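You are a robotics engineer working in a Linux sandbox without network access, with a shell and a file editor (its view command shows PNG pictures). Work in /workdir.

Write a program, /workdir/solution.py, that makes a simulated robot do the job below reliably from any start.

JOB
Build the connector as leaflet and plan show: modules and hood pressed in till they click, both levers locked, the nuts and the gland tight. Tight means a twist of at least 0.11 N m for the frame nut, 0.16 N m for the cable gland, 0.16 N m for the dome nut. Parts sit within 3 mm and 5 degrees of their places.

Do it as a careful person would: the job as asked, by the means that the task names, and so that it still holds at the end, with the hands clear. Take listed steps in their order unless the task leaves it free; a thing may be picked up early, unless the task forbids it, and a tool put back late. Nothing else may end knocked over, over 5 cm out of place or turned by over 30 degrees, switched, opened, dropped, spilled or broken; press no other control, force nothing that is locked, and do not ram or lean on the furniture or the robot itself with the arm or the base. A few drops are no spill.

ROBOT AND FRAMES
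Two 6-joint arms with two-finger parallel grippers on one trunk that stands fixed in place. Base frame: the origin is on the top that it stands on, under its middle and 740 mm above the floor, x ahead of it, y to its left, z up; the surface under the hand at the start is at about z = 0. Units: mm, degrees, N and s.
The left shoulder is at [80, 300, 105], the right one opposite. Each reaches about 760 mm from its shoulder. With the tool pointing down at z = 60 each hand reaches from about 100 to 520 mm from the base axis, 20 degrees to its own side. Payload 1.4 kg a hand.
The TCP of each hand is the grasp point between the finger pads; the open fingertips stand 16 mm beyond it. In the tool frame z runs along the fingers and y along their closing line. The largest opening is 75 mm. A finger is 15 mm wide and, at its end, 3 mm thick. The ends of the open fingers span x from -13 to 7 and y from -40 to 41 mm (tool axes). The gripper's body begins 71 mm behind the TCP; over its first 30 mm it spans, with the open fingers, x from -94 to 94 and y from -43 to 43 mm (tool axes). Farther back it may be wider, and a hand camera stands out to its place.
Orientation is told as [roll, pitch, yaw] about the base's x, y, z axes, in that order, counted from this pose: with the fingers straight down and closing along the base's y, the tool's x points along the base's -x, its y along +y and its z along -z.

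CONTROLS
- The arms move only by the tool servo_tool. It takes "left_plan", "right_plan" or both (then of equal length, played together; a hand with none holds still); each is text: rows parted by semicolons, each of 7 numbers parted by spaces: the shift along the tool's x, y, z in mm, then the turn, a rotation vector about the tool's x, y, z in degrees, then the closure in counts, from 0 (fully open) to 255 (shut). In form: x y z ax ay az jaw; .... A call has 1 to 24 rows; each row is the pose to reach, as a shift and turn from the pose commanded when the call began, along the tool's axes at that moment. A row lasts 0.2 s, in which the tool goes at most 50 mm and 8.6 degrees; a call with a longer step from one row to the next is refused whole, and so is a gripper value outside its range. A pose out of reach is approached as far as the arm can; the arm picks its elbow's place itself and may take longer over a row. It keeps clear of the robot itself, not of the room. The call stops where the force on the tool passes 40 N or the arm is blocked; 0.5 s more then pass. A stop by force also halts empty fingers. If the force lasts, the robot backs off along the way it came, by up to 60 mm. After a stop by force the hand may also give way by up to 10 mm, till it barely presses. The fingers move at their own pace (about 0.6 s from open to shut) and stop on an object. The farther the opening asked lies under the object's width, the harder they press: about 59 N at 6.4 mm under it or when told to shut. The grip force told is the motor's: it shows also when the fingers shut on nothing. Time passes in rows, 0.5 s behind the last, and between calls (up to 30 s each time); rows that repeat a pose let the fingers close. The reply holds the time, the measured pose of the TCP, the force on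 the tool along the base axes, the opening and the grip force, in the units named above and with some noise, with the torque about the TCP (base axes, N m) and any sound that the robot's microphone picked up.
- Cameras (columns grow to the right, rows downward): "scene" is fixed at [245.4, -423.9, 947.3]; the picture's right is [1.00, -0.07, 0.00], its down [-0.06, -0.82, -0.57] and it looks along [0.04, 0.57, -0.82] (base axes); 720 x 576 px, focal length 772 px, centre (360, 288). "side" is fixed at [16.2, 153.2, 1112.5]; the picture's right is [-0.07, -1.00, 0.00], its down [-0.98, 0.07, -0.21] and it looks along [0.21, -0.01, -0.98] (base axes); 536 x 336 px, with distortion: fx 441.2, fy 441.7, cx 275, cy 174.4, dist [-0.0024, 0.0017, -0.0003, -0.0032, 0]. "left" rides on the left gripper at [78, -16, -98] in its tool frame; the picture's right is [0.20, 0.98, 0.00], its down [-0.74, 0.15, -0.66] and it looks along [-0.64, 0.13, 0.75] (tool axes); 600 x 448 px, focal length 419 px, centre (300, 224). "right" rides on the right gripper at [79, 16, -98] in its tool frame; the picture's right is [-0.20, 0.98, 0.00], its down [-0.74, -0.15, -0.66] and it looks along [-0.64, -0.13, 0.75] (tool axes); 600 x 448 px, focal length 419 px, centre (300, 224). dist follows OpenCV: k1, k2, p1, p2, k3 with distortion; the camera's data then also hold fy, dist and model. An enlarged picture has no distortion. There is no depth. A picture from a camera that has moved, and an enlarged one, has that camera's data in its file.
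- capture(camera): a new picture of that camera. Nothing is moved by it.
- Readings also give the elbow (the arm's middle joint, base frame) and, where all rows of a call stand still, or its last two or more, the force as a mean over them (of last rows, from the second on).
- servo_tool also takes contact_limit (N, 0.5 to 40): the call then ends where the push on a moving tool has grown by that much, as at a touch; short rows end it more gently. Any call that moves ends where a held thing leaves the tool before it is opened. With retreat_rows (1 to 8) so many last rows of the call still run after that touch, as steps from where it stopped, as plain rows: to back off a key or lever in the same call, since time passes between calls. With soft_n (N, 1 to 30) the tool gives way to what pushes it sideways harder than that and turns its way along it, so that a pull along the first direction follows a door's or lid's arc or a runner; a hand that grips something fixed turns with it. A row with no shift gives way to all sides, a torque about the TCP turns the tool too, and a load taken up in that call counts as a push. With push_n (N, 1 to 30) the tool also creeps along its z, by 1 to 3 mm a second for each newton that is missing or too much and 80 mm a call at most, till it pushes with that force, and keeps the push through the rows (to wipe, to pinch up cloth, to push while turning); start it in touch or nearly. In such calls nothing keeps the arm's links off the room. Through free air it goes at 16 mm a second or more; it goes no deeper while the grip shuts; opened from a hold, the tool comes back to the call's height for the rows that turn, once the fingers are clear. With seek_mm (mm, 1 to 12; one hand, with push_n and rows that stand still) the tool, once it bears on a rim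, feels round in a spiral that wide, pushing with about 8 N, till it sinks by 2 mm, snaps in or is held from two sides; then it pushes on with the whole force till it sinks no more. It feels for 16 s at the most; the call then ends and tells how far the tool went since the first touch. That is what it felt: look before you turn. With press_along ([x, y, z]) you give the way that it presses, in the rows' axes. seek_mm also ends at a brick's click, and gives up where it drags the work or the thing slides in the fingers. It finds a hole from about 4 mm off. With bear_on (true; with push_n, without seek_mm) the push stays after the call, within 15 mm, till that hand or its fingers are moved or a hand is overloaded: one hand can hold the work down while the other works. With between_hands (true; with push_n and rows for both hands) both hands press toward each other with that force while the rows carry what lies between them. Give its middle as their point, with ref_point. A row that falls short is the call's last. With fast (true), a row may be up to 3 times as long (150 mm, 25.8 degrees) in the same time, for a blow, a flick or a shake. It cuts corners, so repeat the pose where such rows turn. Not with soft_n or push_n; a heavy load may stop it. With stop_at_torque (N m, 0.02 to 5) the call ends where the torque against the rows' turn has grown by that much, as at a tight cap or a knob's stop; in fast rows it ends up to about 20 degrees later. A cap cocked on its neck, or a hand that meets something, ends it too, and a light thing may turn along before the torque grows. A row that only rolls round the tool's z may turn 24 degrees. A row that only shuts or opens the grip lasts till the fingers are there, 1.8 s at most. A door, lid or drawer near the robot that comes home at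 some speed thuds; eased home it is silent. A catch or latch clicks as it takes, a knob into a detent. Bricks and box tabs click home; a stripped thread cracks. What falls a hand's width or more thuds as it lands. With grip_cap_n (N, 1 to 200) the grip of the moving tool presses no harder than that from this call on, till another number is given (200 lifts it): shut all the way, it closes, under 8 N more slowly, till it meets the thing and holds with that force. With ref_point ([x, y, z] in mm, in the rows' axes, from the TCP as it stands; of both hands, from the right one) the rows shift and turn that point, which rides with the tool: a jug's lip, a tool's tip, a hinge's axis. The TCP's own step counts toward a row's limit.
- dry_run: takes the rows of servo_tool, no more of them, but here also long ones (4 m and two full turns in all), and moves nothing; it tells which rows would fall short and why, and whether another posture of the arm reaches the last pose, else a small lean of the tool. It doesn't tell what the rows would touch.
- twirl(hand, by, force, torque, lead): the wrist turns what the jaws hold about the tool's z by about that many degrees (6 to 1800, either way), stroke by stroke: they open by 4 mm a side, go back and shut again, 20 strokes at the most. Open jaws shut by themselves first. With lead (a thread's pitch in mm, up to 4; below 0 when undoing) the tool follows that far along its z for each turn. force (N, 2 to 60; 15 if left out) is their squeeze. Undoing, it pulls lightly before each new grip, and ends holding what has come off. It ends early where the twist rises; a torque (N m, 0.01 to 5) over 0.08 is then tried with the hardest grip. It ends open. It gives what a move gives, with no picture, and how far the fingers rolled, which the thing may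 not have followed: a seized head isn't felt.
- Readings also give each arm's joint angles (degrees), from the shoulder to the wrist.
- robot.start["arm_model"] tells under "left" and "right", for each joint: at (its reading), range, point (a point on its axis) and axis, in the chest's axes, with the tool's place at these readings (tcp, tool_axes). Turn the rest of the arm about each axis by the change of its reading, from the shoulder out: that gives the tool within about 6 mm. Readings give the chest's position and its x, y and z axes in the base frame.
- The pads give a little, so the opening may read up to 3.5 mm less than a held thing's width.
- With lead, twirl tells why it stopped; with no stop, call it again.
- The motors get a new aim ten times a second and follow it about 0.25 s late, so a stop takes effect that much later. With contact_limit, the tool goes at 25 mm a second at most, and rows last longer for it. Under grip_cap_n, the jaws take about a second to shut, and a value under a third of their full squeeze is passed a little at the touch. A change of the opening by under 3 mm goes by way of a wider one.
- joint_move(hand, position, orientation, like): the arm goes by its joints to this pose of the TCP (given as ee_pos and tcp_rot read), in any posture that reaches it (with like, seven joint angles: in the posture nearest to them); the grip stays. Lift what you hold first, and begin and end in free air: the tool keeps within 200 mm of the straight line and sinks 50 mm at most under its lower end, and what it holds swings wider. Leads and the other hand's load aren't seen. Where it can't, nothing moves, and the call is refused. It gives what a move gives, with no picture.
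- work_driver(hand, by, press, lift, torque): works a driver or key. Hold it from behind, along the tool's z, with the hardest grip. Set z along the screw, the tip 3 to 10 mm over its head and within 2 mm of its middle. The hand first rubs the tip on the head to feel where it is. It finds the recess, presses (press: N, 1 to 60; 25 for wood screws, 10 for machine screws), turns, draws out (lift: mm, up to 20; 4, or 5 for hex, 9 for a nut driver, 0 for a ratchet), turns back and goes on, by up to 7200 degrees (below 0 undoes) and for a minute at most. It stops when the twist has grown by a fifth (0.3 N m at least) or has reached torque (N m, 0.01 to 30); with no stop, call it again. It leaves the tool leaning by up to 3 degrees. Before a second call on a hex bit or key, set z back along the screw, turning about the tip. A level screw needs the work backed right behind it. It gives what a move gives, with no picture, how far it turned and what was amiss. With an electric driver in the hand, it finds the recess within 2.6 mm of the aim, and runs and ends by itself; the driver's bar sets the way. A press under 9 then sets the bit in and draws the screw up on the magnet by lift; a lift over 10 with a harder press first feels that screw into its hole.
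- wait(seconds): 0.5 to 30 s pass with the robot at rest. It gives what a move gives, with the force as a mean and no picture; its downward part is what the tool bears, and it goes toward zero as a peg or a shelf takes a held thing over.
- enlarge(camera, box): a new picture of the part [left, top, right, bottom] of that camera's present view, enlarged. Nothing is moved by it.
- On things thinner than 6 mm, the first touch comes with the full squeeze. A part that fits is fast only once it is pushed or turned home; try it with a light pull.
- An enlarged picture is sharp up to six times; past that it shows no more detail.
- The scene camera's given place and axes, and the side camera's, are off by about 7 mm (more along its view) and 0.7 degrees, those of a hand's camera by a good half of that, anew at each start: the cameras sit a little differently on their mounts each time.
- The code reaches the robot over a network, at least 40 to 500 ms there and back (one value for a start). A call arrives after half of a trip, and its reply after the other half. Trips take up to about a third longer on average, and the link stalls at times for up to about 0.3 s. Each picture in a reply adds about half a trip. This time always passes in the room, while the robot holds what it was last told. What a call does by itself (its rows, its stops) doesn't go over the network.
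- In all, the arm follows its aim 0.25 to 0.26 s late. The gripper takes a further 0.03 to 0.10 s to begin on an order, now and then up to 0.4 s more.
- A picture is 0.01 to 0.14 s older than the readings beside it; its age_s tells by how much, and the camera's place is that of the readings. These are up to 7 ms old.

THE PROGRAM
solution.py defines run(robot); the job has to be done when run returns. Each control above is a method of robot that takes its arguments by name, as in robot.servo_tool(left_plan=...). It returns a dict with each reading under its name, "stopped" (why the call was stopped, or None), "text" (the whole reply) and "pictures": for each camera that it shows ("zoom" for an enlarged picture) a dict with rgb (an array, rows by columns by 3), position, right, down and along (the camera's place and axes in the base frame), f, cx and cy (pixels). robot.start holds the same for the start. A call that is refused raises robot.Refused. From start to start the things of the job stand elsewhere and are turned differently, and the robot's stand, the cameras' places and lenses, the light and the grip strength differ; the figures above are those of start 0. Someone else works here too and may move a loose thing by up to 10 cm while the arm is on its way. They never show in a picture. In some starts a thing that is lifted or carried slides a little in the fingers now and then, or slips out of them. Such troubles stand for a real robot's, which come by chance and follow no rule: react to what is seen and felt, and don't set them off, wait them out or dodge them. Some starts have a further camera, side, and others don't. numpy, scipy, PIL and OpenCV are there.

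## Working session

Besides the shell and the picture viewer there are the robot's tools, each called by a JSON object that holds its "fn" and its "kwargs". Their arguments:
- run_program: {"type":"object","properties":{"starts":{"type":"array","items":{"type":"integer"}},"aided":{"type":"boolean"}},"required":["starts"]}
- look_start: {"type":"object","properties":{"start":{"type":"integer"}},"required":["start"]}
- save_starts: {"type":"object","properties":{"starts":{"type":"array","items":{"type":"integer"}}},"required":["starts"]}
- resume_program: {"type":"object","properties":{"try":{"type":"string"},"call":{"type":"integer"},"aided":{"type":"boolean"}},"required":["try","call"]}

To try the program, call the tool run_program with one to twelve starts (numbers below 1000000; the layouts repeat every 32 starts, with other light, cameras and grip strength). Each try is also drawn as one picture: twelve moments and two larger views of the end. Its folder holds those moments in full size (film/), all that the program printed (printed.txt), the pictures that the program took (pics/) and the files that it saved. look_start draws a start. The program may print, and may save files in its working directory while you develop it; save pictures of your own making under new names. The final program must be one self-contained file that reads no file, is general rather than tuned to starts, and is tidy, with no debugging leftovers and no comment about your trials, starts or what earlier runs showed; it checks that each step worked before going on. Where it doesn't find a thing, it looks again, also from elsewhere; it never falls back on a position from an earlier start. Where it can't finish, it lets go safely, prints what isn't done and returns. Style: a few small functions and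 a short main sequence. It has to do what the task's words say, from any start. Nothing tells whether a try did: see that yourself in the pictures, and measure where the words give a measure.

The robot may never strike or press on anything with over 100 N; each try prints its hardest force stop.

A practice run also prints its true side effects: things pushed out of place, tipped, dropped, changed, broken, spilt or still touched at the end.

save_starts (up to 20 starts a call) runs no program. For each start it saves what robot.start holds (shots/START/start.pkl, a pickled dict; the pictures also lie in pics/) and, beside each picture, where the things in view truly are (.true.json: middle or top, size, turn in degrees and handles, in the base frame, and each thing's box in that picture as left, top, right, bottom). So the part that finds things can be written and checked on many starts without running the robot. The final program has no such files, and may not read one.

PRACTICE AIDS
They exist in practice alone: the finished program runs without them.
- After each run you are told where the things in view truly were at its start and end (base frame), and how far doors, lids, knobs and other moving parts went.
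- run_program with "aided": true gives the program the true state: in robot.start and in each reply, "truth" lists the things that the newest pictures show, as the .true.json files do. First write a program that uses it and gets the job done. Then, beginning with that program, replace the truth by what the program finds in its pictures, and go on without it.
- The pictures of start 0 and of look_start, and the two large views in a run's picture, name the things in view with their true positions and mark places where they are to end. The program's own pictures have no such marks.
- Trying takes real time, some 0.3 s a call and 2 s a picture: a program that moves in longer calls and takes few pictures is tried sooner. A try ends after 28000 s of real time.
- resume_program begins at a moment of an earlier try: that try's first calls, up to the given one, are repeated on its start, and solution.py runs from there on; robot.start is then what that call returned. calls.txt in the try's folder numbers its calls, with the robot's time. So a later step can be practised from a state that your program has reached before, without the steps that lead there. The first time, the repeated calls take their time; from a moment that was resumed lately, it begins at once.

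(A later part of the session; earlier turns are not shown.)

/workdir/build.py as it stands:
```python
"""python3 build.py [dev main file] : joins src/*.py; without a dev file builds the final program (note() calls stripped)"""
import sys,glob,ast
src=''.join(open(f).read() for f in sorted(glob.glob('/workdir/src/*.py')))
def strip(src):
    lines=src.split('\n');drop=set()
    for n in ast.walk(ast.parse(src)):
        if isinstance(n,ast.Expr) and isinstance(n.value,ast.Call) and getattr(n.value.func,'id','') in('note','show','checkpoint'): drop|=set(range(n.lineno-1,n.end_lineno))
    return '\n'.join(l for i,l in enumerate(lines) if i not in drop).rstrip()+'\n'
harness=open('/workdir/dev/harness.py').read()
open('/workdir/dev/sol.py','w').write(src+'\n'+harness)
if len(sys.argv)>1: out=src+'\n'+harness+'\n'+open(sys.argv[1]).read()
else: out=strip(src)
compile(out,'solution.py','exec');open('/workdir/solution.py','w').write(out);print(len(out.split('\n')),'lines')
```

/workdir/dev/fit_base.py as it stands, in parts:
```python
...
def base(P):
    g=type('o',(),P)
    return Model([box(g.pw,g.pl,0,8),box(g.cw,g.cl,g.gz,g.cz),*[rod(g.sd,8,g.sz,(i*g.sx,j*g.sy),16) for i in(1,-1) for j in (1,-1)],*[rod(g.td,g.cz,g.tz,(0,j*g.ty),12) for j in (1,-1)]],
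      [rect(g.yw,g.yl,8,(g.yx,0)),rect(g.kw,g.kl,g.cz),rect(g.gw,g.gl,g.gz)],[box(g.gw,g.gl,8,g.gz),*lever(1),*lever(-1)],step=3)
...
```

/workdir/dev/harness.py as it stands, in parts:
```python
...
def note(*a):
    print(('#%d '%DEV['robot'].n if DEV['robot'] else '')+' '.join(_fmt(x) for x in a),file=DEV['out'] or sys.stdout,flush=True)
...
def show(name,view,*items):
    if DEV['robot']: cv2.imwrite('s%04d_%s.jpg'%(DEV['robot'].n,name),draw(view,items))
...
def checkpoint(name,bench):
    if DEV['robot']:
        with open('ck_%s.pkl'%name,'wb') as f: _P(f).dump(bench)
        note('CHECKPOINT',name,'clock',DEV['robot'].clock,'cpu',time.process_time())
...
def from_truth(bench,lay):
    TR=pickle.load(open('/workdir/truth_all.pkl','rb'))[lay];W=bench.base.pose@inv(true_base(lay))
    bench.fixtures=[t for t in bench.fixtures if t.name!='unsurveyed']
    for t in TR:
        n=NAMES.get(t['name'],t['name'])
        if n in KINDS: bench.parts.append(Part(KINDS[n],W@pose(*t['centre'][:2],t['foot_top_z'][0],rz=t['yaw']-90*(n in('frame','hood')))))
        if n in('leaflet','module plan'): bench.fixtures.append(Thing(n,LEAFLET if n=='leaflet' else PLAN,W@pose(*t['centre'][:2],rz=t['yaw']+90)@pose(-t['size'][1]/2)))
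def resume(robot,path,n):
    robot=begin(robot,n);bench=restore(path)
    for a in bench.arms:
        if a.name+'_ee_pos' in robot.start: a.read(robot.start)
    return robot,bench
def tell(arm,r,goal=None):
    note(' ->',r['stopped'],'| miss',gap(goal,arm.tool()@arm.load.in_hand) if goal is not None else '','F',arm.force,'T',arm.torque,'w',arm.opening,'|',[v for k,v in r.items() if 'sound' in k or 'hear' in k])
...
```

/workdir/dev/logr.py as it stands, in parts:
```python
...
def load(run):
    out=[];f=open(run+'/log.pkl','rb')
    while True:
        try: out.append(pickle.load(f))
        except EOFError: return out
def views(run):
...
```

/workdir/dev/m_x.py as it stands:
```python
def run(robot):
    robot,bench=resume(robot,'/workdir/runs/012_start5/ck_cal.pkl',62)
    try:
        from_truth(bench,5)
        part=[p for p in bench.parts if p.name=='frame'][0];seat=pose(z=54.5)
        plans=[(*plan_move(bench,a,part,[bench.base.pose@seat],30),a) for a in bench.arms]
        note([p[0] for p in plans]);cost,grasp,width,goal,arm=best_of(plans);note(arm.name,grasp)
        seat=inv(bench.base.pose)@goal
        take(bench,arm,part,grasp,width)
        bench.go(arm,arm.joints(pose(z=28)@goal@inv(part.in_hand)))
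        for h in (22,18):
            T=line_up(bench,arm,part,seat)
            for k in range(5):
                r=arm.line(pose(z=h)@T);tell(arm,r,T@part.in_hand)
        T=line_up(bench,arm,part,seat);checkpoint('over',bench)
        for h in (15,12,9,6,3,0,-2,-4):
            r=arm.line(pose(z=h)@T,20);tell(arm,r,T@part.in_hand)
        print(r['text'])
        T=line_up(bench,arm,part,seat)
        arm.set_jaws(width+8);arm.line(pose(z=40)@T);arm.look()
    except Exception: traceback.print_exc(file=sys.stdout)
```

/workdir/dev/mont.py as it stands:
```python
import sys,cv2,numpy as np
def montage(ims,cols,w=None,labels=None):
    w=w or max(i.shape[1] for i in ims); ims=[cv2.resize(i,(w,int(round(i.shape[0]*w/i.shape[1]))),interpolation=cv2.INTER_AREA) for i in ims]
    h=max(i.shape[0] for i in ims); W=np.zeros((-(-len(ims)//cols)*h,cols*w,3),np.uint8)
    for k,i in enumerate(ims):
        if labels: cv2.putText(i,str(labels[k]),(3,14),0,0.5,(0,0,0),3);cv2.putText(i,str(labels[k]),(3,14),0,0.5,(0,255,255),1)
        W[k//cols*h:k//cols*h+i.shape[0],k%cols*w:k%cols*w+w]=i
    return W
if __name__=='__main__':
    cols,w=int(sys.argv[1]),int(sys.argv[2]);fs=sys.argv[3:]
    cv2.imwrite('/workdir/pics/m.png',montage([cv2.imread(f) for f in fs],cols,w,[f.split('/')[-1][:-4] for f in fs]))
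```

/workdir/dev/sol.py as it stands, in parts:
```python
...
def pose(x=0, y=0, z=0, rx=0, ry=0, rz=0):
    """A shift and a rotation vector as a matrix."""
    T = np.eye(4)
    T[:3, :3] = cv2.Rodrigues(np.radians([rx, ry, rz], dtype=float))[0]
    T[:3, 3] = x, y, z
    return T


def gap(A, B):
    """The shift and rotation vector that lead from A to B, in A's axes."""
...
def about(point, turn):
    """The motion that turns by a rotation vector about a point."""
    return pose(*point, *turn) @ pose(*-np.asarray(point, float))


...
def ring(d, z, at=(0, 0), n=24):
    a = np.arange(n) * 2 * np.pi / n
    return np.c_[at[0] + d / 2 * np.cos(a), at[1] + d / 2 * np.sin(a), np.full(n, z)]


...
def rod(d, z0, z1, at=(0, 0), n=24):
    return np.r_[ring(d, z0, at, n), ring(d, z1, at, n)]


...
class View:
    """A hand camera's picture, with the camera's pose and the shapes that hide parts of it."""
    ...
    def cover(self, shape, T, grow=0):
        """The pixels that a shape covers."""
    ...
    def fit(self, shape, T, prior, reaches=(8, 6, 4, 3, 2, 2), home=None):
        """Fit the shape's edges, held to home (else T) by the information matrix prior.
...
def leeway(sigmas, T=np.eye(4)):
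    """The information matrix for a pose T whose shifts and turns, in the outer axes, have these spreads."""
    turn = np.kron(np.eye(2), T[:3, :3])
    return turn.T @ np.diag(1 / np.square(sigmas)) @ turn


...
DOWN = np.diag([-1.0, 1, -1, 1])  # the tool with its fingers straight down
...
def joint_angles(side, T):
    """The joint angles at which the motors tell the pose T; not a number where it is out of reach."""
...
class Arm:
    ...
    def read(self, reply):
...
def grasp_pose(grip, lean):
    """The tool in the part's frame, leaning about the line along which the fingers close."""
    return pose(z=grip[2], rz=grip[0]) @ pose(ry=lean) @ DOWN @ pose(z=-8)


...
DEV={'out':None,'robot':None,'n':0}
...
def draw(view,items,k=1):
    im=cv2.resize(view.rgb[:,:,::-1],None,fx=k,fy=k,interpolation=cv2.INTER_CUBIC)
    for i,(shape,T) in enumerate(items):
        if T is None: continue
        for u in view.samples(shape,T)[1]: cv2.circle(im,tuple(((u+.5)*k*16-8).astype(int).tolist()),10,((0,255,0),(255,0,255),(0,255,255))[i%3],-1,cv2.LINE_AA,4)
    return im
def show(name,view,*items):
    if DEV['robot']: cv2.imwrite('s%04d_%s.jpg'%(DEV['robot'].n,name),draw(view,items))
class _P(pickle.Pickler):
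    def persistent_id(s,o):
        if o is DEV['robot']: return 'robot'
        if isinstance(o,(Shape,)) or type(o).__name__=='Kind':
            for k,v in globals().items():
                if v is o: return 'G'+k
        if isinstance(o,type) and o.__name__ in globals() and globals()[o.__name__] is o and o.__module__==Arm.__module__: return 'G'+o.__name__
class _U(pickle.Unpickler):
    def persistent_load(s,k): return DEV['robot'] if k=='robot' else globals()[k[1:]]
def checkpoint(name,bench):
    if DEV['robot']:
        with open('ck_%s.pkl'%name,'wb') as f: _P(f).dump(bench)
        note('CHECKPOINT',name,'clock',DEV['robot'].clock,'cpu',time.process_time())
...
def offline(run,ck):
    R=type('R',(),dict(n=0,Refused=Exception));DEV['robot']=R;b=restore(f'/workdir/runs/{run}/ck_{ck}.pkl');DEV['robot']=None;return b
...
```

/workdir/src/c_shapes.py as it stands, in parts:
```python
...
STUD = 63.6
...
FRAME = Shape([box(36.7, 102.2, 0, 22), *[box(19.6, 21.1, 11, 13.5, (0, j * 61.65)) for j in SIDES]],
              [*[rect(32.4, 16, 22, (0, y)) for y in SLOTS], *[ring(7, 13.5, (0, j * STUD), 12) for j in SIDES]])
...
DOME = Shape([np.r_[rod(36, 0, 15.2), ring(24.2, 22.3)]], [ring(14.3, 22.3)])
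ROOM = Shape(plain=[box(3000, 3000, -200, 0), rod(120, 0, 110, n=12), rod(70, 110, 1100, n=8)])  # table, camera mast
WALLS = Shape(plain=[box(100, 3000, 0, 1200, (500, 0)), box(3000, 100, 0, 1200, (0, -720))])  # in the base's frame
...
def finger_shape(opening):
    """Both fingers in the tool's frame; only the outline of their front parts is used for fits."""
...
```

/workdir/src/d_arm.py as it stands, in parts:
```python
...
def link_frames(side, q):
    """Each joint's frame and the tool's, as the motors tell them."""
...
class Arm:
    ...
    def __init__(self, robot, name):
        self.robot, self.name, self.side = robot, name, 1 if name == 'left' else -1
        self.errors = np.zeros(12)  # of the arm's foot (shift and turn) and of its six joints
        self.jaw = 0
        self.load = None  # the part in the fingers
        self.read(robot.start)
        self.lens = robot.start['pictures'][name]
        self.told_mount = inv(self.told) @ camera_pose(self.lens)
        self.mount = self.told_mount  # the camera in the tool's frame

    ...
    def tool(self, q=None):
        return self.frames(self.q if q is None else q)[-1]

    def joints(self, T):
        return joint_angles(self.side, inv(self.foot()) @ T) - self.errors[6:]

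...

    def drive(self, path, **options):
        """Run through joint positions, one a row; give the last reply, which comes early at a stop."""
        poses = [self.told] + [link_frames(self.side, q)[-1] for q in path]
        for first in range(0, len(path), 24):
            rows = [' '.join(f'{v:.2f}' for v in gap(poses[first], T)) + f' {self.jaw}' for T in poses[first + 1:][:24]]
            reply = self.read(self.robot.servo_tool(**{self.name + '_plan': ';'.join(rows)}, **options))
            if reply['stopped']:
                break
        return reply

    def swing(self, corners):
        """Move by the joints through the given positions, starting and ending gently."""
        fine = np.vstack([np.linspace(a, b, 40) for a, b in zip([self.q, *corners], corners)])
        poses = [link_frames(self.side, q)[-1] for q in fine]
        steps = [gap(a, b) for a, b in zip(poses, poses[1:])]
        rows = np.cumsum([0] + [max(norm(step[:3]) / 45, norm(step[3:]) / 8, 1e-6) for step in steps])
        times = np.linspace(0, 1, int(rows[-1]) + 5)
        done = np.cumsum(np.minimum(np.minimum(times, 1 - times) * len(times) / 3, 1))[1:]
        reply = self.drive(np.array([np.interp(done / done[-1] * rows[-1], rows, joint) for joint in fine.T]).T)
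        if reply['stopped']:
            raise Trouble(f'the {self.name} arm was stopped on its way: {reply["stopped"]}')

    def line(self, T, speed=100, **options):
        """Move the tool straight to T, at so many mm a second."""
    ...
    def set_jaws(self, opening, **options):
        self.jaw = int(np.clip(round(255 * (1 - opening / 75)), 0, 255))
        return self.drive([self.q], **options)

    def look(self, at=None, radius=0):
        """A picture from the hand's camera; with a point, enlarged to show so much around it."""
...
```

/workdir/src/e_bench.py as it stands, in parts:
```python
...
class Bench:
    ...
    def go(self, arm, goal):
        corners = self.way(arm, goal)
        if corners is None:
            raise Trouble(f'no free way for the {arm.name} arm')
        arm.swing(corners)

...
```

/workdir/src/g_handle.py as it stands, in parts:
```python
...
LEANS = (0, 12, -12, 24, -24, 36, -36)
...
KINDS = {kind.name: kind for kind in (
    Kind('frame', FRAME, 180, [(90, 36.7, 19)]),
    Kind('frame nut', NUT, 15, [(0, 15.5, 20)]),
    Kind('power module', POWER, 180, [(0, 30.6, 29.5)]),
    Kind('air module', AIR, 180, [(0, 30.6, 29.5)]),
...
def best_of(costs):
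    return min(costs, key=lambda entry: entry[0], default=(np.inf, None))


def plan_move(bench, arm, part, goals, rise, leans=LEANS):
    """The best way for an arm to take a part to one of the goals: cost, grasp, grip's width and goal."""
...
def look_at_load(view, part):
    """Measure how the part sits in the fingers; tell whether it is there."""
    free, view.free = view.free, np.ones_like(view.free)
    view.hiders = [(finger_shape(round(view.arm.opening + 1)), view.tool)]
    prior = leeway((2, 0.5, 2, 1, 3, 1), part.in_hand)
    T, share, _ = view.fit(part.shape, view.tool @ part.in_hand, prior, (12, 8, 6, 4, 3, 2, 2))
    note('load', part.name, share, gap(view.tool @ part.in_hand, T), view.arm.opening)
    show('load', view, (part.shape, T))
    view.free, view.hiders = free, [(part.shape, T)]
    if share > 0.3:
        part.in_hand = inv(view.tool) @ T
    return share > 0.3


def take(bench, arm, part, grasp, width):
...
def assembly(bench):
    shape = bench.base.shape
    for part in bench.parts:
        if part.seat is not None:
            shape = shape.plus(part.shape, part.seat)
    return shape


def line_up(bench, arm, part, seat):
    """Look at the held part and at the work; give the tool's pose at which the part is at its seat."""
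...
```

View /workdir/pics/m.png

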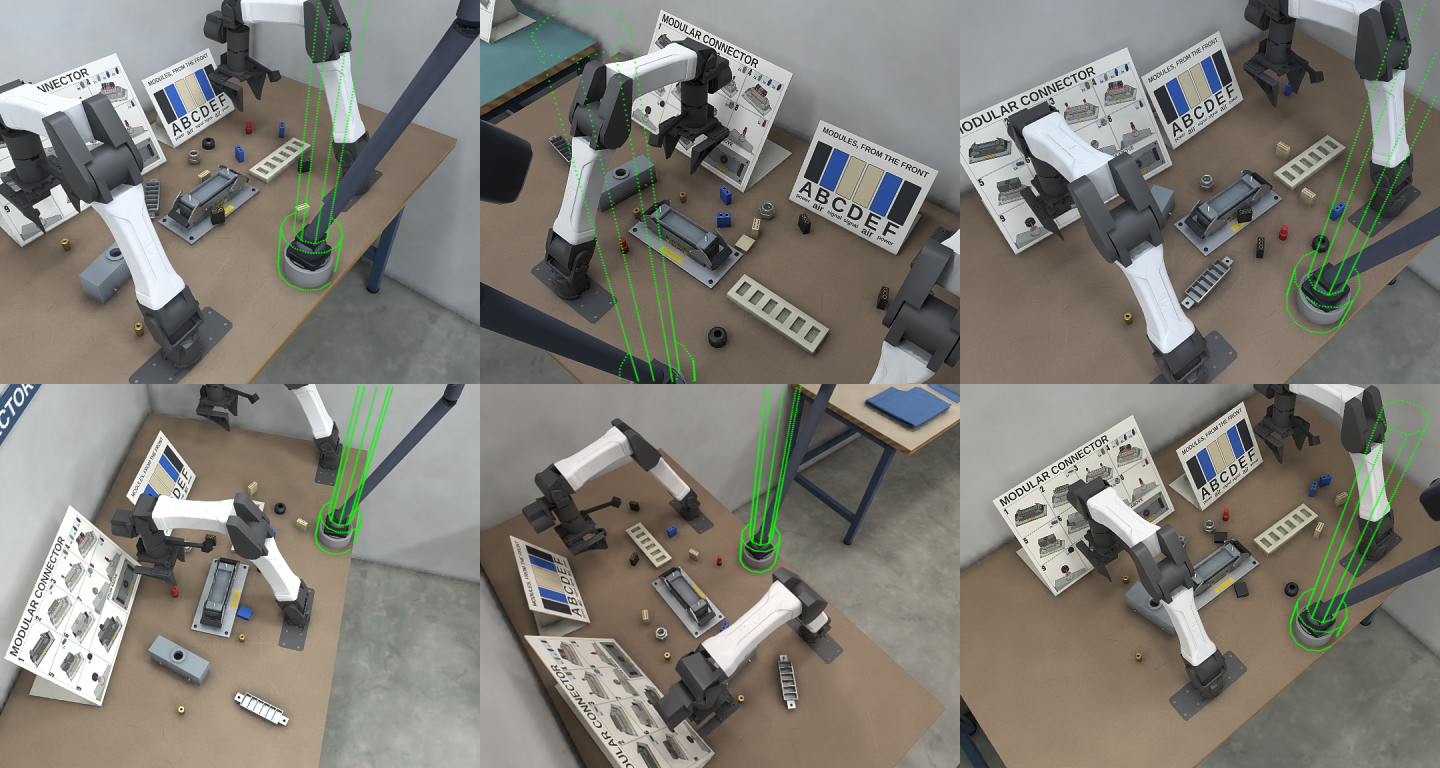

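{"fn": "resume_program", "kwargs": {"try": "012_start5", "call": 62, "aided": true}}

```text
start 5: the program ran to its end; ended at 164 s after 12 calls; force stops 0; side effects: conn frame is still touched; picture: runs/014_start5/film.png
truly, at the start (base frame, mm): module frame middle [410.0, 402.0, 11.0], turned -175.0 degrees; sealing bung middle [407.0, -292.0, 20.0], turned 56.0 degrees; frame nut middle [217.0, 235.0, 13.0], turned 15.0 degrees; frame nut middle [464.0, 283.0, 13.0], turned 128.0 degrees; power module middle [406.0, -139.0, 18.0], turned -97.0 degrees; air module middle [187.0, -228.0, 18.0], turned 148.0 degrees; signal module middle [342.0, -315.0, 18.0], turned -99.0 degrees; signal module middle [404.0, 37.0, 18.0], turned 159.0 degrees; air module middle [434.0, -370.0, 18.0], turned 22.0 degrees; power module middle [133.0, -47.0, 18.0], turned -11.0 degrees; connector hood middle [335.0, 212.0, 33.0], turned -159.0 degrees; cable gland middle [390.0, -26.0, 16.0], turned 84.0 degrees; dome nut middle [357.0, -215.0, 11.0], turned -93.0 degrees; module plan middle [567.0, -249.0, 89.0], turned -93.0 degrees; module holder middle [263.0, -265.0, 9.0], turned -90.0 degrees; right locking lever middle [283.0, -99.0, 41.0], turned to 35.0 degrees (shut 0.0, open 35.0)
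truly, at the end (base frame, mm): module frame middle [282.0, -13.0, 90.0], turned 90.0 degrees; sealing bung middle [407.0, -292.0, 20.0], turned 56.0 degrees; frame nut middle [217.0, 235.0, 13.0], turned 15.0 degrees; frame nut middle [464.0, 283.0, 13.0], turned 128.0 degrees; power module middle [406.0, -139.0, 18.0], turned -97.0 degrees; air module middle [187.0, -228.0, 18.0], turned 148.0 degrees; signal module middle [342.0, -315.0, 18.0], turned -99.0 degrees; signal module middle [404.0, 37.0, 18.0], turned 159.0 degrees; air module middle [434.0, -370.0, 18.0], turned 22.0 degrees; power module middle [133.0, -47.0, 18.0], turned -11.0 degrees; connector hood middle [335.0, 212.0, 33.0], turned -159.0 degrees; cable gland middle [390.0, -26.0, 16.0], turned 84.0 degrees; dome nut middle [357.0, -215.0, 11.0], turned -93.0 degrees; right locking lever middle [283.0, -99.0, 41.0], turned to 35.0 degrees (shut 0.0, open 35.0); left locking lever middle [283.0, 79.0, 41.0], turned to 35.0 degrees (shut 0.0, open 35.0); module holder middle [263.0, -265.0, 9.0], turned -90.0 degrees
truly, parts that move: right locking lever turns from 0 (shut) to 35 (open) degrees: 35 at the start, 35 to 35 on the way, 35 at the end; left locking lever turns from 0 (shut) to 35 (open) degrees: 35 at the start, 35 to 35 on the way, 35 at the end
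Traceback (most recent call last):
  File "solution.py", line 911, in run
    T=line_up(bench,arm,part,seat)
  File "solution.py", line 827, in line_up
    raise Trouble(f'the {part.name} is not in the fingers')
<run_path>.Trouble: the frame is not in the fingers
```

```bash
cd /workdir; cat runs/014_start5/dbg.txt; python3 dev/mont.py 2 600 runs/014_start5/s*.jpg
```

```text
#62 [np.float64(6.456297423689811), inf]
#62 left [0.00 1.00 0.00 0.00 1.00 -0.00 0.00 0.00 0.00 0.00 -1.00 27.0 0.00 0.00 0.00 1.00]
#66 part frame 0.81 [2.52 -1.71 -0.72 0.35 0.11 0.22]
#70 grasp miss [-0.16 0.35 0.00 0.01 0.18 -0.00] [-0.40 -0.20 -0.30]
#71 gripped 36.50 36.70 [-0.97 0.60 -0.43 0.20 -0.13 -0.20] [0.50 0.80 1.60]
#74 load frame 0.30 [-0.16 0.17 -0.16 -2.26 -0.31 -0.63] 36.40
```

View /workdir/pics/m.png

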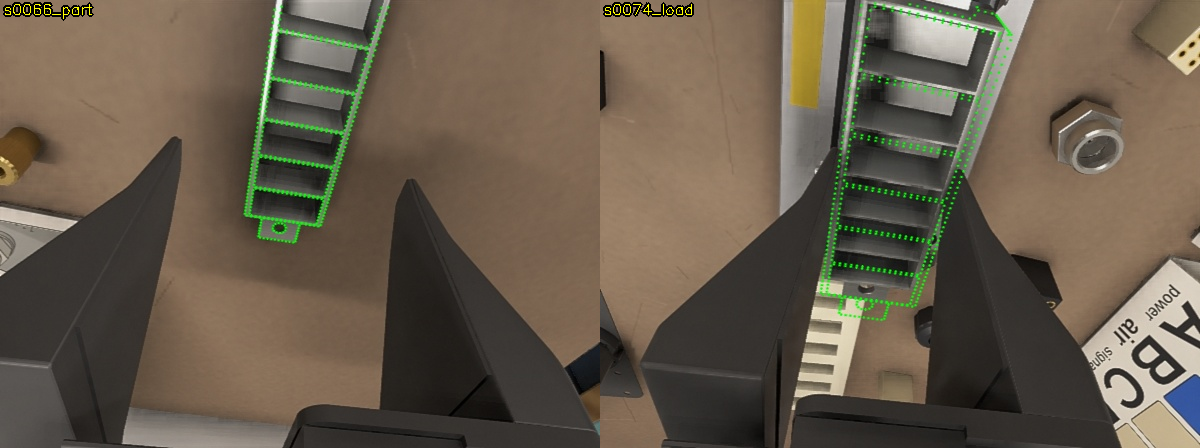

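```bash
cd /workdir; ls runs/014_start5/pics | tail -5; python3 - <<'E'
s=open('src/c_shapes.py').read()
s=s.replace("rod(70, 110, 1100, n=8)])  # table, camera mast","np.r_[ring(70, 110, n=8), ring(70, 650, (-150, 0), 8)]])")
s=s.replace("ROOM = Shape","# The table, and the camera mast that stands on it.\nROOM = Shape")
open('src/c_shapes.py','w').write(s)
s=open('dev/harness.py').read()
s=s.replace("""    if DEV['robot']: cv2.imwrite('s%04d_%s.jpg'%(DEV['robot'].n,name),draw(view,items))
""","""    if DEV['robot']:
        cv2.imwrite('s%04d_%s.jpg'%(DEV['robot'].n,name),draw(view,items))
        with open('views.pkl','ab') as f: pickle.dump(dict(n=DEV['robot'].n,name=name,png=cv2.imencode('.png',view.rgb)[1],f=view.f,c=view.centre,camera=view.camera,tool=view.tool,q=view.q,opening=view.arm.opening,hand=view.arm.name,poses=[T for _,T in items]),f)
def saved_views(run):
    f=open(f'/workdir/runs/{run}/views.pkl','rb')
    while True:
        try: d=pickle.load(f)
        except EOFError: return
        yield d
def as_view(d):
    v=View(dict(rgb=cv2.imdecode(d['png'],1),f=d['f'],cx=d['c'][0]+.5,cy=d['c'][1]+.5),d['camera']);v.tool=d['tool'];v.q=d['q'];v.arm=type('A',(),dict(opening=d['opening'],name=d['hand']))
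    v.free=~v.cover(finger_shape(round(d['opening'])),v.tool,3);return v
""")
open('dev/harness.py','w').write(s)
E
python3 build.py dev/m_x.py; cat > /tmp/a.py <<'E'
import sys;sys.path.insert(0,'/workdir/dev')
from sol import *
import logr,glob
bench=offline('012_start5','cal');arm=bench.arms[0]
L=logr.load('runs/014_start5');p=list(L[-1][3]['pictures'].values())[0];p['rgb']=cv2.imread(sorted(glob.glob('runs/014_start5/pics/*.png'))[-1])[:,:,::-1].copy()
v=View(p,arm.mount);v.hiders=[(finger_shape(37),np.eye(4))];T0=inv(grasp_pose((90,36.7,19),0));out=[]
for x,z,a in product((-4,0,4),(0,4),(-10,-5,0,5,10)):
    T=pose(x,0,z+8,ry=a)@pose(z=-8)@T0;T,sh,_=v.fit(FRAME,T,leeway((3,.5,3,1,4,1),T));out.append((round(sh,2),gap(np.eye(4),pose(z=-8)@T@inv(T0)@pose(z=8)).round(1).tolist(),T))
out.sort(key=lambda o:-o[0]);print([o[:2] for o in out[:8]])
cv2.imwrite('pics/m.png',draw(v,[(FRAME,out[0][2])],2))
for n,name,kw,d,t in L[1:]: print(n,name,d.get('left_grip_width'),d.get('left_grasp_force'),[ (t['centre'],t['tilt']) for t in d.get('truth',[]) if t['name']=='module frame'],d.get('left_ee_pos'))
E
python3 /tmp/a.py
```

```text
084_left.png
089_left.json
089_left.png
098_left.json
098_left.png
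933 lines
[(np.float64(0.6), [-0.4, -0.2, 6.0, -0.3, 0.1, -0.1]), (np.float64(0.53), [0.0, -0.2, 5.6, -0.1, -0.5, -0.0]), (np.float64(0.53), [0.6, -0.2, 5.5, 0.0, -0.5, -0.0]), (np.float64(0.49), [0.1, -0.2, 4.2, -0.1, 2.5, -0.1]), (np.float64(0.43), [2.7, -0.1, 0.9, -0.0, 3.9, 0.0]), (np.float64(0.43), [4.4, -0.3, 0.1, -0.3, 10.1, -0.2]), (np.float64(0.43), [3.0, -0.1, 2.6, -0.1, 6.5, 0.0]), (np.float64(0.42), [3.2, -0.1, 0.4, 0.1, 2.1, 0.0])]
63 servo_tool 73.0 0.0 [([410.0, 402.0, 11.0], 0)] [255.6, 51.2, 126.4]
64 servo_tool 73.0 0.0 [([410.0, 402.0, 11.0], 0)] [411.7, 396.3, 89.7]
65 servo_tool 73.0 0.1 [([410.0, 402.0, 11.0], 0)] [409.4, 395.0, 75.8]
66 capture None None [([410.0, 402.0, 11.0], 0)] None
67 servo_tool 48.8 0.0 [([410.0, 402.0, 11.0], 0)] [409.6, 394.9, 75.6]
68 servo_tool 48.8 0.1 [([410.0, 402.0, 11.0], 0)] [410.8, 400.3, 39.9]
69 servo_tool 48.8 0.0 [([410.0, 402.0, 11.0], 0)] [410.3, 400.3, 29.3]
70 servo_tool 48.8 0.1 [([410.0, 402.0, 11.0], 0)] [410.5, 398.9, 28.9]
71 servo_tool 36.5 58.9 [([410.0, 402.0, 11.0], 0)] [409.7, 398.6, 28.5]
72 servo_tool 36.5 59.1 [([412.0, 402.0, 48.0], 1)] [411.3, 398.0, 65.7]
73 servo_tool 36.4 58.5 [([282.0, -13.0, 90.0], 1)] [282.7, 0.3, 113.7]
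74 capture None None [([282.0, -13.0, 90.0], 1)] None
```

View /workdir/pics/m.png

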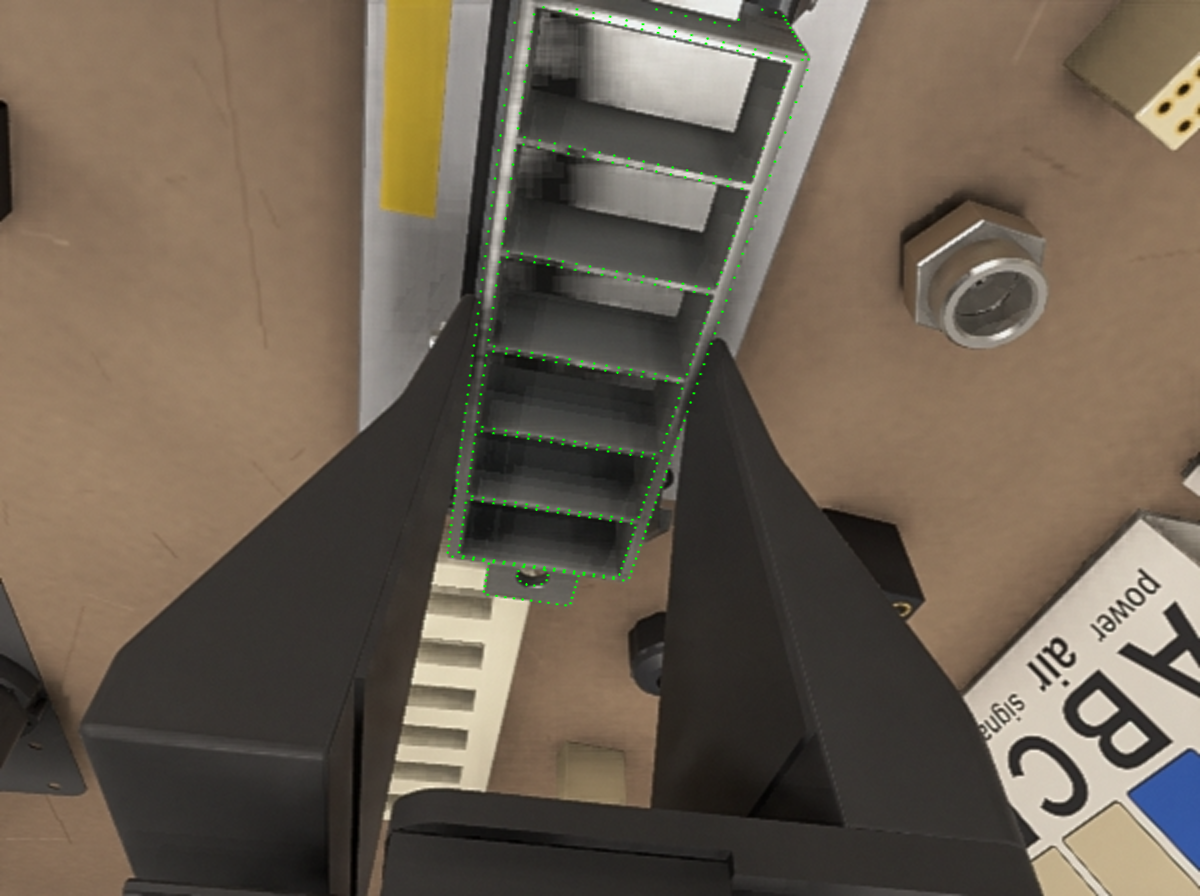

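```bash
cd /workdir; cat > dev/lag.py <<'E'
import sys;sys.path.insert(0,'/workdir/dev')
from sol import *
import logr
def told(d,h):
    r,p,y=d[h+'_tcp_rot'];return pose(*d[h+'_ee_pos'],rz=y)@pose(ry=p)@pose(rx=r)@DOWN
def lag(runs,h):
    L=[l for i,r in enumerate(runs) for l in logr.load('runs/'+r)[(i>0):]];s=1 if h=='left' else -1;T0=told(L[0][3],h)
    rows=[];meas=[]
    for n,name,kw,d,t in L[1:]:
        if name=='servo_tool' and h+'_plan' in kw:
            if d['stopped']: print('stop',n);break
            rr=[np.array(x.split(),float)[:6] for x in kw[h+'_plan'].split(';')];rows.append(rr);meas.append(joint_angles(s,told(d,h)))
    def sim(x):
        C=T0@pose(*x[:6]);q=joint_angles(s,T0);out=[];sg=[]
        for rr,m in zip(rows,meas):
            for r in rr:
                qc=joint_angles(s,C@pose(*r));q=np.clip(q,qc-x[12:18]-abs(x[6:12]),qc-x[12:18]+abs(x[6:12]))
            C=C@pose(*rr[-1]);out.append(m-q);sg.append(qc-m);q=m
        return np.array(out),np.array(sg)
    f=least_squares(lambda x:np.nan_to_num(sim(x)[0]).ravel(),np.r_[np.zeros(6),[.3]*6,np.zeros(6)],loss='soft_l1',f_scale=.1)
    o,sg=sim(f.x);print(runs,h,'start off',f.x[:6],'\n band',abs(f.x[6:12]),'bias',f.x[12:],'resid',o.std(0));return o,sg,np.array(meas)
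if __name__=='__main__':
    o,sg,m=lag(['012_start5','014_start5'],'left');print(np.c_[m.round(),sg,o][3:])
    lag(['012_start5'],'right');lag(['008_start5'],'left');lag(['007_start2'],'left');lag(['010_start0'],'left');lag(['009_start2'],'left')
E
python3 dev/lag.py
```

```text
['012_start5', '014_start5'] left start off [ 0.5  -5.63  1.24 -0.01  0.03  0.95] 
 band [0.11 0.26 0.23 0.2  0.21 0.09] bias [ 1.   -0.11  0.31 -0.16 -0.06  0.1 ] resid [0.14 0.23 0.16 0.22 0.14 0.16]
[[  -0.      5.     75.     87.     90.     -0.      1.03   -0.13    0.13   -0.27    0.02    0.18   -0.06   -0.01    0.01    0.1    -0.01   -0.06]
 [   0.      5.     75.     87.     90.     -0.      0.87   -0.03    0.09   -0.13   -0.19    0.12    0.16   -0.1     0.04   -0.15    0.21    0.05]
 [  -0.      5.     79.     87.     58.     90.      0.94   -0.38    0.71   -0.4    -0.46    0.39   -0.05    0.49   -0.17    0.35    0.2    -0.19]
 [  -0.    -12.     62.     45.     90.      0.      0.91   -0.21    0.44   -0.38    0.      0.05   -0.02   -0.17   -0.35    0.02    0.15   -0.04]
 [  43.     44.     51.     78.     39.     22.      1.08    0.39    0.12   -0.02   -0.57    0.04    0.04   -0.24   -0.03    0.05    0.3     0.15]
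 [  46.     -9.    120.     46.     79.     91.      1.03   -0.31    0.61   -0.59    0.13    0.16    0.09   -0.06   -0.07    0.23    0.02    0.03]
 [  12.      4.    103.     70.     44.    112.      1.07   -0.08    0.23   -0.22   -0.24    0.48   -0.18    0.23   -0.14    0.26   -0.02   -0.29]
 [  60.     32.     77.     40.     68.     93.      0.86    0.14    0.05   -0.34   -0.08   -0.35    0.25    0.01    0.04   -0.02    0.23    0.36]
 [   3.    -53.    156.     41.     33.     74.      0.62   -0.89    0.78    0.86   -0.3     0.02    0.27    0.51   -0.24   -0.83    0.03   -0.01]
 [  69.     13.     68.     75.     95.    -56.      1.1     0.2    -0.04    0.13    0.23    0.16    0.02   -0.05    0.12   -0.1    -0.08   -0.15]
 [  69.     14.     67.     76.     96.    -57.      1.14    0.21    0.13    0.11    0.34   -0.1    -0.03   -0.06   -0.04   -0.08   -0.19    0.11]
 [  28.    -26.    101.     83.     81.    -96.      0.55   -0.35    0.67   -0.03   -0.27   -0.56    0.34   -0.02   -0.13    0.06    0.      0.57]
 [  46.    -44.    136.     51.     89.   -105.      1.44   -0.44    0.44   -0.32    0.44    0.05   -0.33    0.06    0.1    -0.04   -0.29   -0.04]
 [  70.     -7.    120.     50.    111.    -89.      1.16   -0.01    0.14   -0.2    -0.02    0.26   -0.04    0.16   -0.06   -0.16    0.17   -0.07]
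 [  70.     -8.    120.     50.    111.    -89.      1.2     0.18    0.05   -0.14    0.02    0.15   -0.09   -0.19    0.09   -0.06   -0.05    0.04]
 [ -15.     31.     74.     75.     89.     -7.      0.89    0.13    0.17   -0.26   -0.23    0.02   -0.      0.02    0.37    0.3    -0.04    0.18]
 [ -15.     33.     74.     75.     89.     -7.      0.81    0.07    0.44   -0.33   -0.16    0.04    0.07    0.08    0.1     0.07   -0.08   -0.02]
 [ -15.     33.     74.     75.     89.     -7.      0.8     0.13    0.32   -0.17   -0.14    0.02    0.09   -0.06    0.12   -0.16   -0.01    0.01]
 [ -16.     35.     79.     69.     89.     -8.      1.     -0.04    0.8    -0.61   -0.06    0.03   -0.12    0.19   -0.26    0.26   -0.2    -0.02]
 [ -16.     35.     81.     66.     89.     -8.      1.2     0.3     0.41   -0.28   -0.02    0.03   -0.08   -0.15    0.13   -0.08    0.05   -0.  ]
 [ -15.     35.     81.     66.     89.     -8.      1.16    0.54    0.06    0.02   -0.     -0.     -0.04   -0.39    0.03    0.01    0.01    0.02]
 [ -15.     35.     81.     66.     89.     -8.      1.03    0.44    0.06   -0.15   -0.25    0.06    0.09   -0.29    0.03    0.18    0.24   -0.06]
 [ -15.     35.     73.     76.     89.     -8.      0.83   -0.75   -0.1     0.27   -0.17    0.06    0.06    0.38    0.19   -0.24   -0.1     0.03]
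 [  56.     34.     63.     85.     89.    -31.      1.03   -0.31    0.22    0.09    0.15   -0.03    0.06    0.46    0.32   -0.07   -0.04    0.03]]
['012_start5'] right start off [-0.51  2.69 -1.16 -0.07 -0.11 -0.35] 
 band [0.14 0.31 0.25 0.24 0.17 0.1 ] bias [ 0.29  0.08 -0.22 -0.05 -0.05  0.  ] resid [0.3  0.25 0.32 0.3  0.1  0.32]
['008_start5'] left start off [0. 0. 0. 0. 0. 0.] 
 band [0.3 0.3 0.3 0.3 0.3 0.3] bias [0. 0. 0. 0. 0. 0.] resid nan
['007_start2'] left start off [0. 0. 0. 0. 0. 0.] 
 band [0.3 0.3 0.3 0.3 0.3 0.3] bias [0. 0. 0. 0. 0. 0.] resid nan
['010_start0'] left start off [ 0.35  0.    0.27 -0.19  0.02  0.03] 
 band [0.16 0.06 0.08 0.   0.25 0.  ] bias [-0.06 -0.03 -0.47  0.27  0.01 -0.06] resid [0.13 0.22 0.32 0.21 0.16 0.18]
['009_start2'] left start off [-15.02  -3.67  11.93  18.59   0.55  21.09] 
 band [11.44 29.81 38.7  45.48 29.22 46.34] bias [-40.08  11.6  -10.92  12.26   7.52 -11.82] resid [ 5.35  7.48 10.36 11.02 12.65 34.86]
numpy/_core/_methods.py:222: RuntimeWarning: Degrees of freedom <= 0 for slice
  ret = _var(a, axis=axis, dtype=dtype, out=out, ddof=ddof,
numpy/_core/_methods.py:180: RuntimeWarning: invalid value encountered in divide
  arrmean = um.true_divide(arrmean, div, out=arrmean,
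numpy/_core/_methods.py:214: RuntimeWarning: invalid value encountered in scalar divide
  ret = ret.dtype.type(ret / rcount)
```

```bash
cd /workdir; python3 - <<'E'
s=open('src/d_arm.py').read()
s=s.replace("""        self.read(robot.start)
""","""        self.read(robot.start)
        self.aim = self.told  # the pose last commanded, as far as it is known
""")
a=s.index("    def drive(");b=s.index("    def swing(")
s=s[:a]+'''    def drive(self, path, origin=None, **options):
        """Run through joint positions, one a row, counted from where the tool is or else from origin."""
        poses = [self.told if origin is None else origin] + [link_frames(self.side, q)[-1] for q in path]
        for first in range(0, len(path), 24):
            steps = [gap(poses[first], T) for T in poses[first + 1:][:24]]
            rows = ';'.join(' '.join(f'{v:.3f}' for v in step) + f' {self.jaw}' for step in steps)
            reply = self.read(self.robot.servo_tool(**{self.name + '_plan': rows}, **options))
            self.aim = self.told if reply['stopped'] else self.aim @ pose(*steps[-1])
            if reply['stopped']:
                break
        return reply

'''+s[b:]
s=s.replace("""        fine = np.vstack([np.linspace(a, b, 40) for a, b in zip([self.q, *corners], corners)])
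""","""        self.aim = self.aim @ pose(*0.3 * gap(self.aim, self.told))
        stops = [joint_angles(self.side, self.aim), *corners]
        fine = np.vstack([np.linspace(a, b, 40) for a, b in zip(stops, corners)])
""")
s=s.replace("""        reply = self.drive(np.array([np.interp(done / done[-1] * rows[-1], rows, joint) for joint in fine.T]).T)
""","""        path = np.array([np.interp(done / done[-1] * rows[-1], rows, joint) for joint in fine.T]).T
        reply = self.drive(path, self.aim)
""")
open('src/d_arm.py','w').write(s)
s=open('src/g_handle.py').read()
s=s.replace("""    T, share, _ = view.fit(part.shape, view.tool @ part.in_hand, prior, (12, 8, 6, 4, 3, 2, 2))
""","""    guesses = [pose(z=-sunk) @ view.tool @ about((0, 0, 8), (0, tilt, 0)) @ part.in_hand
               for sunk, tilt in product((0, -2, 3, 6, 9, 12), (0, -6, 6))]
    fits = [view.fit(part.shape, T, prior, (8, 6, 4, 3, 2, 2)) for T in guesses]
    T, share, _ = max(fits, key=lambda fit: fit[1] + 0.02 * (fit is fits[0]))
""")
s=s.replace("[(90, 36.7, 19)]","[(90, 36.7, 11)]").replace("[(0, 15.5, 20)]","[(0, 15.5, 12)]").replace("30.6, 29.5","30.6, 20")
open('src/g_handle.py','w').write(s)
s=open('dev/harness.py').read()
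s=s.replace("        if a.name+'_ee_pos' in robot.start: a.read(robot.start)\n","        if a.name+'_ee_pos' in robot.start: a.read(robot.start)\n        if not hasattr(a,'aim'): a.aim=a.told\n")
open('dev/harness.py','w').write(s)
E
cat > dev/m_x.py <<'E'
def fetch(bench,name,seat,rise,k=0,leans=LEANS):
    part=[p for p in bench.parts if p.name==name and p.seat is None][k]
    plans=[(*plan_move(bench,a,part,[bench.base.pose@seat],rise,leans),a) for a in bench.arms]
    note([p[0] for p in plans]);cost,grasp,width,goal,arm=best_of(plans);note(arm.name,arm.joints(goal@grasp))
    take(bench,arm,part,grasp,width)
    bench.go(arm,arm.joints(pose(z=rise)@goal@inv(part.in_hand)))
    return arm,part,inv(bench.base.pose)@goal,width
def leave(bench,arm,part,seat,width,rise=40):
    arm.set_jaws(width+8);arm.load=None;part.seat=seat;part.pose=bench.base.pose@seat;arm.line(pose(z=rise)@arm.tool())
    v=arm.look(part.pose[:3,3],70);show('left',v,(assembly(bench),bench.base.pose))
def run(robot):
    robot,bench=resume(robot,'/workdir/runs/012_start5/ck_cal.pkl',62)
    try:
        from_truth(bench,5)
        arm,part,seat,width=fetch(bench,'frame',pose(z=63.5),28)
        for h in (16,10):
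            T=line_up(bench,arm,part,seat)
            for k in range(4):
                r=arm.line(pose(z=h)@T);tell(arm,r,T@part.in_hand)
        T=line_up(bench,arm,part,seat)
        for h in (7,4,2,0):
            r=arm.line(pose(z=h)@T,20);tell(arm,r,T@part.in_hand)
        T=line_up(bench,arm,part,seat)
        leave(bench,arm,part,pose(z=-9)@seat,width);checkpoint('frame',bench)
        arm,part,seat,width=fetch(bench,'frame nut',pose(0,STUD,76),20,leans=(0,))
        for h in (12,8):
            T=line_up(bench,arm,part,seat)
            for k in range(3):
                r=arm.line(pose(z=h)@T);tell(arm,r,T@part.in_hand)
        T=line_up(bench,arm,part,seat)
        for h in (6,4,2,0,-2,-4):
            r=arm.line(pose(z=h)@T,20);tell(arm,r,T@part.in_hand)
        T=line_up(bench,arm,part,seat);r=arm.set_jaws(0);note(r['text']);bench.tmp=(arm,part,seat,width);checkpoint('nut',bench)
    except Exception: traceback.print_exc(file=sys.stdout)
E
python3 build.py dev/m_x.py
```

```text
956 lines
```

{"fn": "resume_program", "kwargs": {"try": "012_start5", "call": 62}}

```text
start 5: the program ran to its end; ended at 187 s after 37 calls; force stops 0; side effects: none; picture: runs/015_start5/film.png
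truly, at the start (base frame, mm): module frame middle [410.0, 402.0, 11.0], turned -175.0 degrees; sealing bung middle [407.0, -292.0, 20.0], turned 56.0 degrees; frame nut middle [217.0, 235.0, 13.0], turned 15.0 degrees; frame nut middle [464.0, 283.0, 13.0], turned 128.0 degrees; power module middle [406.0, -139.0, 18.0], turned -97.0 degrees; air module middle [187.0, -228.0, 18.0], turned 148.0 degrees; signal module middle [342.0, -315.0, 18.0], turned -99.0 degrees; signal module middle [404.0, 37.0, 18.0], turned 159.0 degrees; air module middle [434.0, -370.0, 18.0], turned 22.0 degrees; power module middle [133.0, -47.0, 18.0], turned -11.0 degrees; connector hood middle [335.0, 212.0, 33.0], turned -159.0 degrees; cable gland middle [390.0, -26.0, 16.0], turned 84.0 degrees; dome nut middle [357.0, -215.0, 11.0], turned -93.0 degrees; module plan middle [567.0, -249.0, 89.0], turned -93.0 degrees; module holder middle [263.0, -265.0, 9.0], turned -90.0 degrees; right locking lever middle [283.0, -99.0, 41.0], turned to 35.0 degrees (shut 0.0, open 35.0)
truly, at the end (base frame, mm): module frame middle [283.0, -10.0, 67.0], turned 90.0 degrees; sealing bung middle [407.0, -292.0, 20.0], turned 56.0 degrees; frame nut middle [217.0, 235.0, 13.0], turned 15.0 degrees; frame nut middle [464.0, 283.0, 13.0], turned 128.0 degrees; power module middle [406.0, -139.0, 18.0], turned -97.0 degrees; air module middle [187.0, -228.0, 18.0], turned 148.0 degrees; signal module middle [342.0, -315.0, 18.0], turned -99.0 degrees; signal module middle [404.0, 37.0, 18.0], turned 159.0 degrees; air module middle [434.0, -370.0, 18.0], turned 22.0 degrees; power module middle [133.0, -47.0, 18.0], turned -11.0 degrees; connector hood middle [335.0, 212.0, 33.0], turned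 -159.0 degrees; cable gland middle [390.0, -26.0, 16.0], turned 84.0 degrees; dome nut middle [357.0, -215.0, 11.0], turned -93.0 degrees; left locking lever middle [283.0, 79.0, 41.0], turned to 35.0 degrees (shut 0.0, open 35.0); right locking lever middle [283.0, -99.0, 41.0], turned to 35.0 degrees (shut 0.0, open 35.0); leaflet middle [603.0, 119.0, 133.0], turned -90.0 degrees
truly, parts that move: right locking lever turns from 0 (shut) to 35 (open) degrees: 35 at the start, 35 to 35 on the way, 35 at the end; left locking lever turns from 0 (shut) to 35 (open) degrees: 35 at the start, 35 to 35 on the way, 35 at the end
Traceback (most recent call last):
  File "solution.py", line 946, in run
    arm,part,seat,width=fetch(bench,'frame nut',pose(0,STUD,76),20,leans=(0,))
                        ~~~~~^^^^^^^^^^^^^^^^^^^^^^^^^^^^^^^^^^^^^^^^^^^^^^^^^
  File "solution.py", line 926, in fetch
    take(bench,arm,part,grasp,width)
    ~~~~^^^^^^^^^^^^^^^^^^^^^^^^^^^^
  File "solution.py", line 813, in take
    raise Trouble(f'the {part.name} is not where it was')
<run_path>.Trouble: the frame nut is not where it was
```

```bash
cd /workdir; R=$(ls -d runs/* | tail -1); cut -c1-400 $R/dbg.txt; python3 dev/mont.py 4 400 $R/s*.jpg
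```

```text
#62 [np.float64(5.606268074041879), inf]
#62 left [56.3 33.8 70.1 78.3 88.5 -31.0]
#66 part frame 0.81 [2.61 -1.79 -0.35 0.41 0.07 0.20]
#74 grasp miss [0.11 0.26 -0.04 -0.04 0.04 0.12] [-1.50 -0.50 0.20]
#75 gripped 36.70 36.70 [0.42 -0.02 0.24 -0.05 -0.06 0.12] [-3.10 -0.60 0.10]
#78 load frame 0.57 [-0.05 0.30 -0.06 0.37 -0.14 0.04] 36.70
#78 work 0.90 [0.35 0.99 -1.03 -0.10 0.20 0.23] part is at [-3.87 -3.49 29.5 0.77 -0.25 -0.24]
#79  -> None | miss [-1.10 0.05 12.5 0.50 0.14 -0.21] F [-3.40 3.00 -3.20] T [0.03 0.03 0.02] w 36.70 | []
#80  -> None | miss [0.36 0.65 15.1 -0.01 0.41 0.18] F [-1.20 2.40 -2.70] T [0.00 -0.01 0.07] w 36.70 | []
#81  -> None | miss [0.67 -0.02 15.8 -0.10 0.01 0.18] F [-1.40 0.70 -1.80] T [0.01 0.01 0.02] w 36.70 | []
#82  -> None | miss [0.68 -0.15 15.8 -0.20 0.01 0.18] F [-0.50 -1.90 -1.60] T [0.00 0.03 0.01] w 36.70 | []
#83 load frame 0.54 [0.01 -0.02 -0.01 -0.03 0.02 -0.02] 36.70
#83 work 0.88 [0.14 0.90 -0.83 -0.09 -0.01 0.32] part is at [0.30 -0.71 15.9 -0.12 0.31 0.05]
#84  -> None | miss [1.11 0.67 10.7 -0.01 0.15 -0.23] F [-0.80 0.40 -2.00] T [0.00 0.05 -0.02] w 36.70 | []
#85  -> None | miss [-0.29 -0.26 10.5 -0.21 -0.26 -0.23] F [1.30 -1.00 -0.50] T [-0.03 0.02 0.00] w 36.70 | []
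#86  -> None | miss [-0.22 0.50 11.6 0.17 -0.23 0.28] F [-0.10 1.80 -1.70] T [-0.01 0.03 -0.02] w 36.70 | []
#87  -> None | miss [0.06 -0.57 9.83 -0.02 -0.15 -0.03] F [-0.50 2.10 -1.20] T [0.02 0.01 -0.01] w 36.70 | []
#88 load frame 0.53 [-0.05 0.02 0.04 0.01 0.05 -0.03] 36.70
#88 work 0.88 [0.05 0.36 -1.12 -0.13 0.01 0.24] part is at [-0.45 -0.75 10.6 0.09 -0.02 0.04]
#89  -> None | miss [0.66 0.32 8.78 0.13 -0.31 0.03] F [0.70 -1.00 0.70] T [0.09 0.10 0.02] w 36.70 | []
#90  -> None | miss [1.39 0.97 2.92 0.12 0.08 0.02] F [4.50 -6.80 1.30] T [-0.02 0.03 0.04] w 36.70 | []
#91  -> None | miss [0.23 -0.02 2.76 0.03 -0.12 -0.18] F [3.40 -2.10 0.90] T [0.04 0.09 -0.02] w 36.70 | []
#92  -> None | miss [0.24 0.49 2.17 0.03 -0.12 -0.18] F [3.10 -3.10 1.70] T [-0.05 0.07 -0.04] w 36.70 | []
#93 load frame 0.55 [0.04 0.03 0.01 0.03 -0.11 0.03] 36.70
#93 work 0.78 [-0.87 -0.56 -1.19 -0.17 -0.03 0.20] part is at [0.58 0.53 2.47 0.17 -0.10 -0.10]
#96 CHECKPOINT frame clock 180.90 cpu 5.44
#96 [np.float64(2.7853191295640047), inf]
#96 left [50.9 21.2 85.9 75.1 88.5 -36.5]
#99 part frame nut 0.37 [1.08 -0.17 0.06 -0.08 -0.06 0.27]
```

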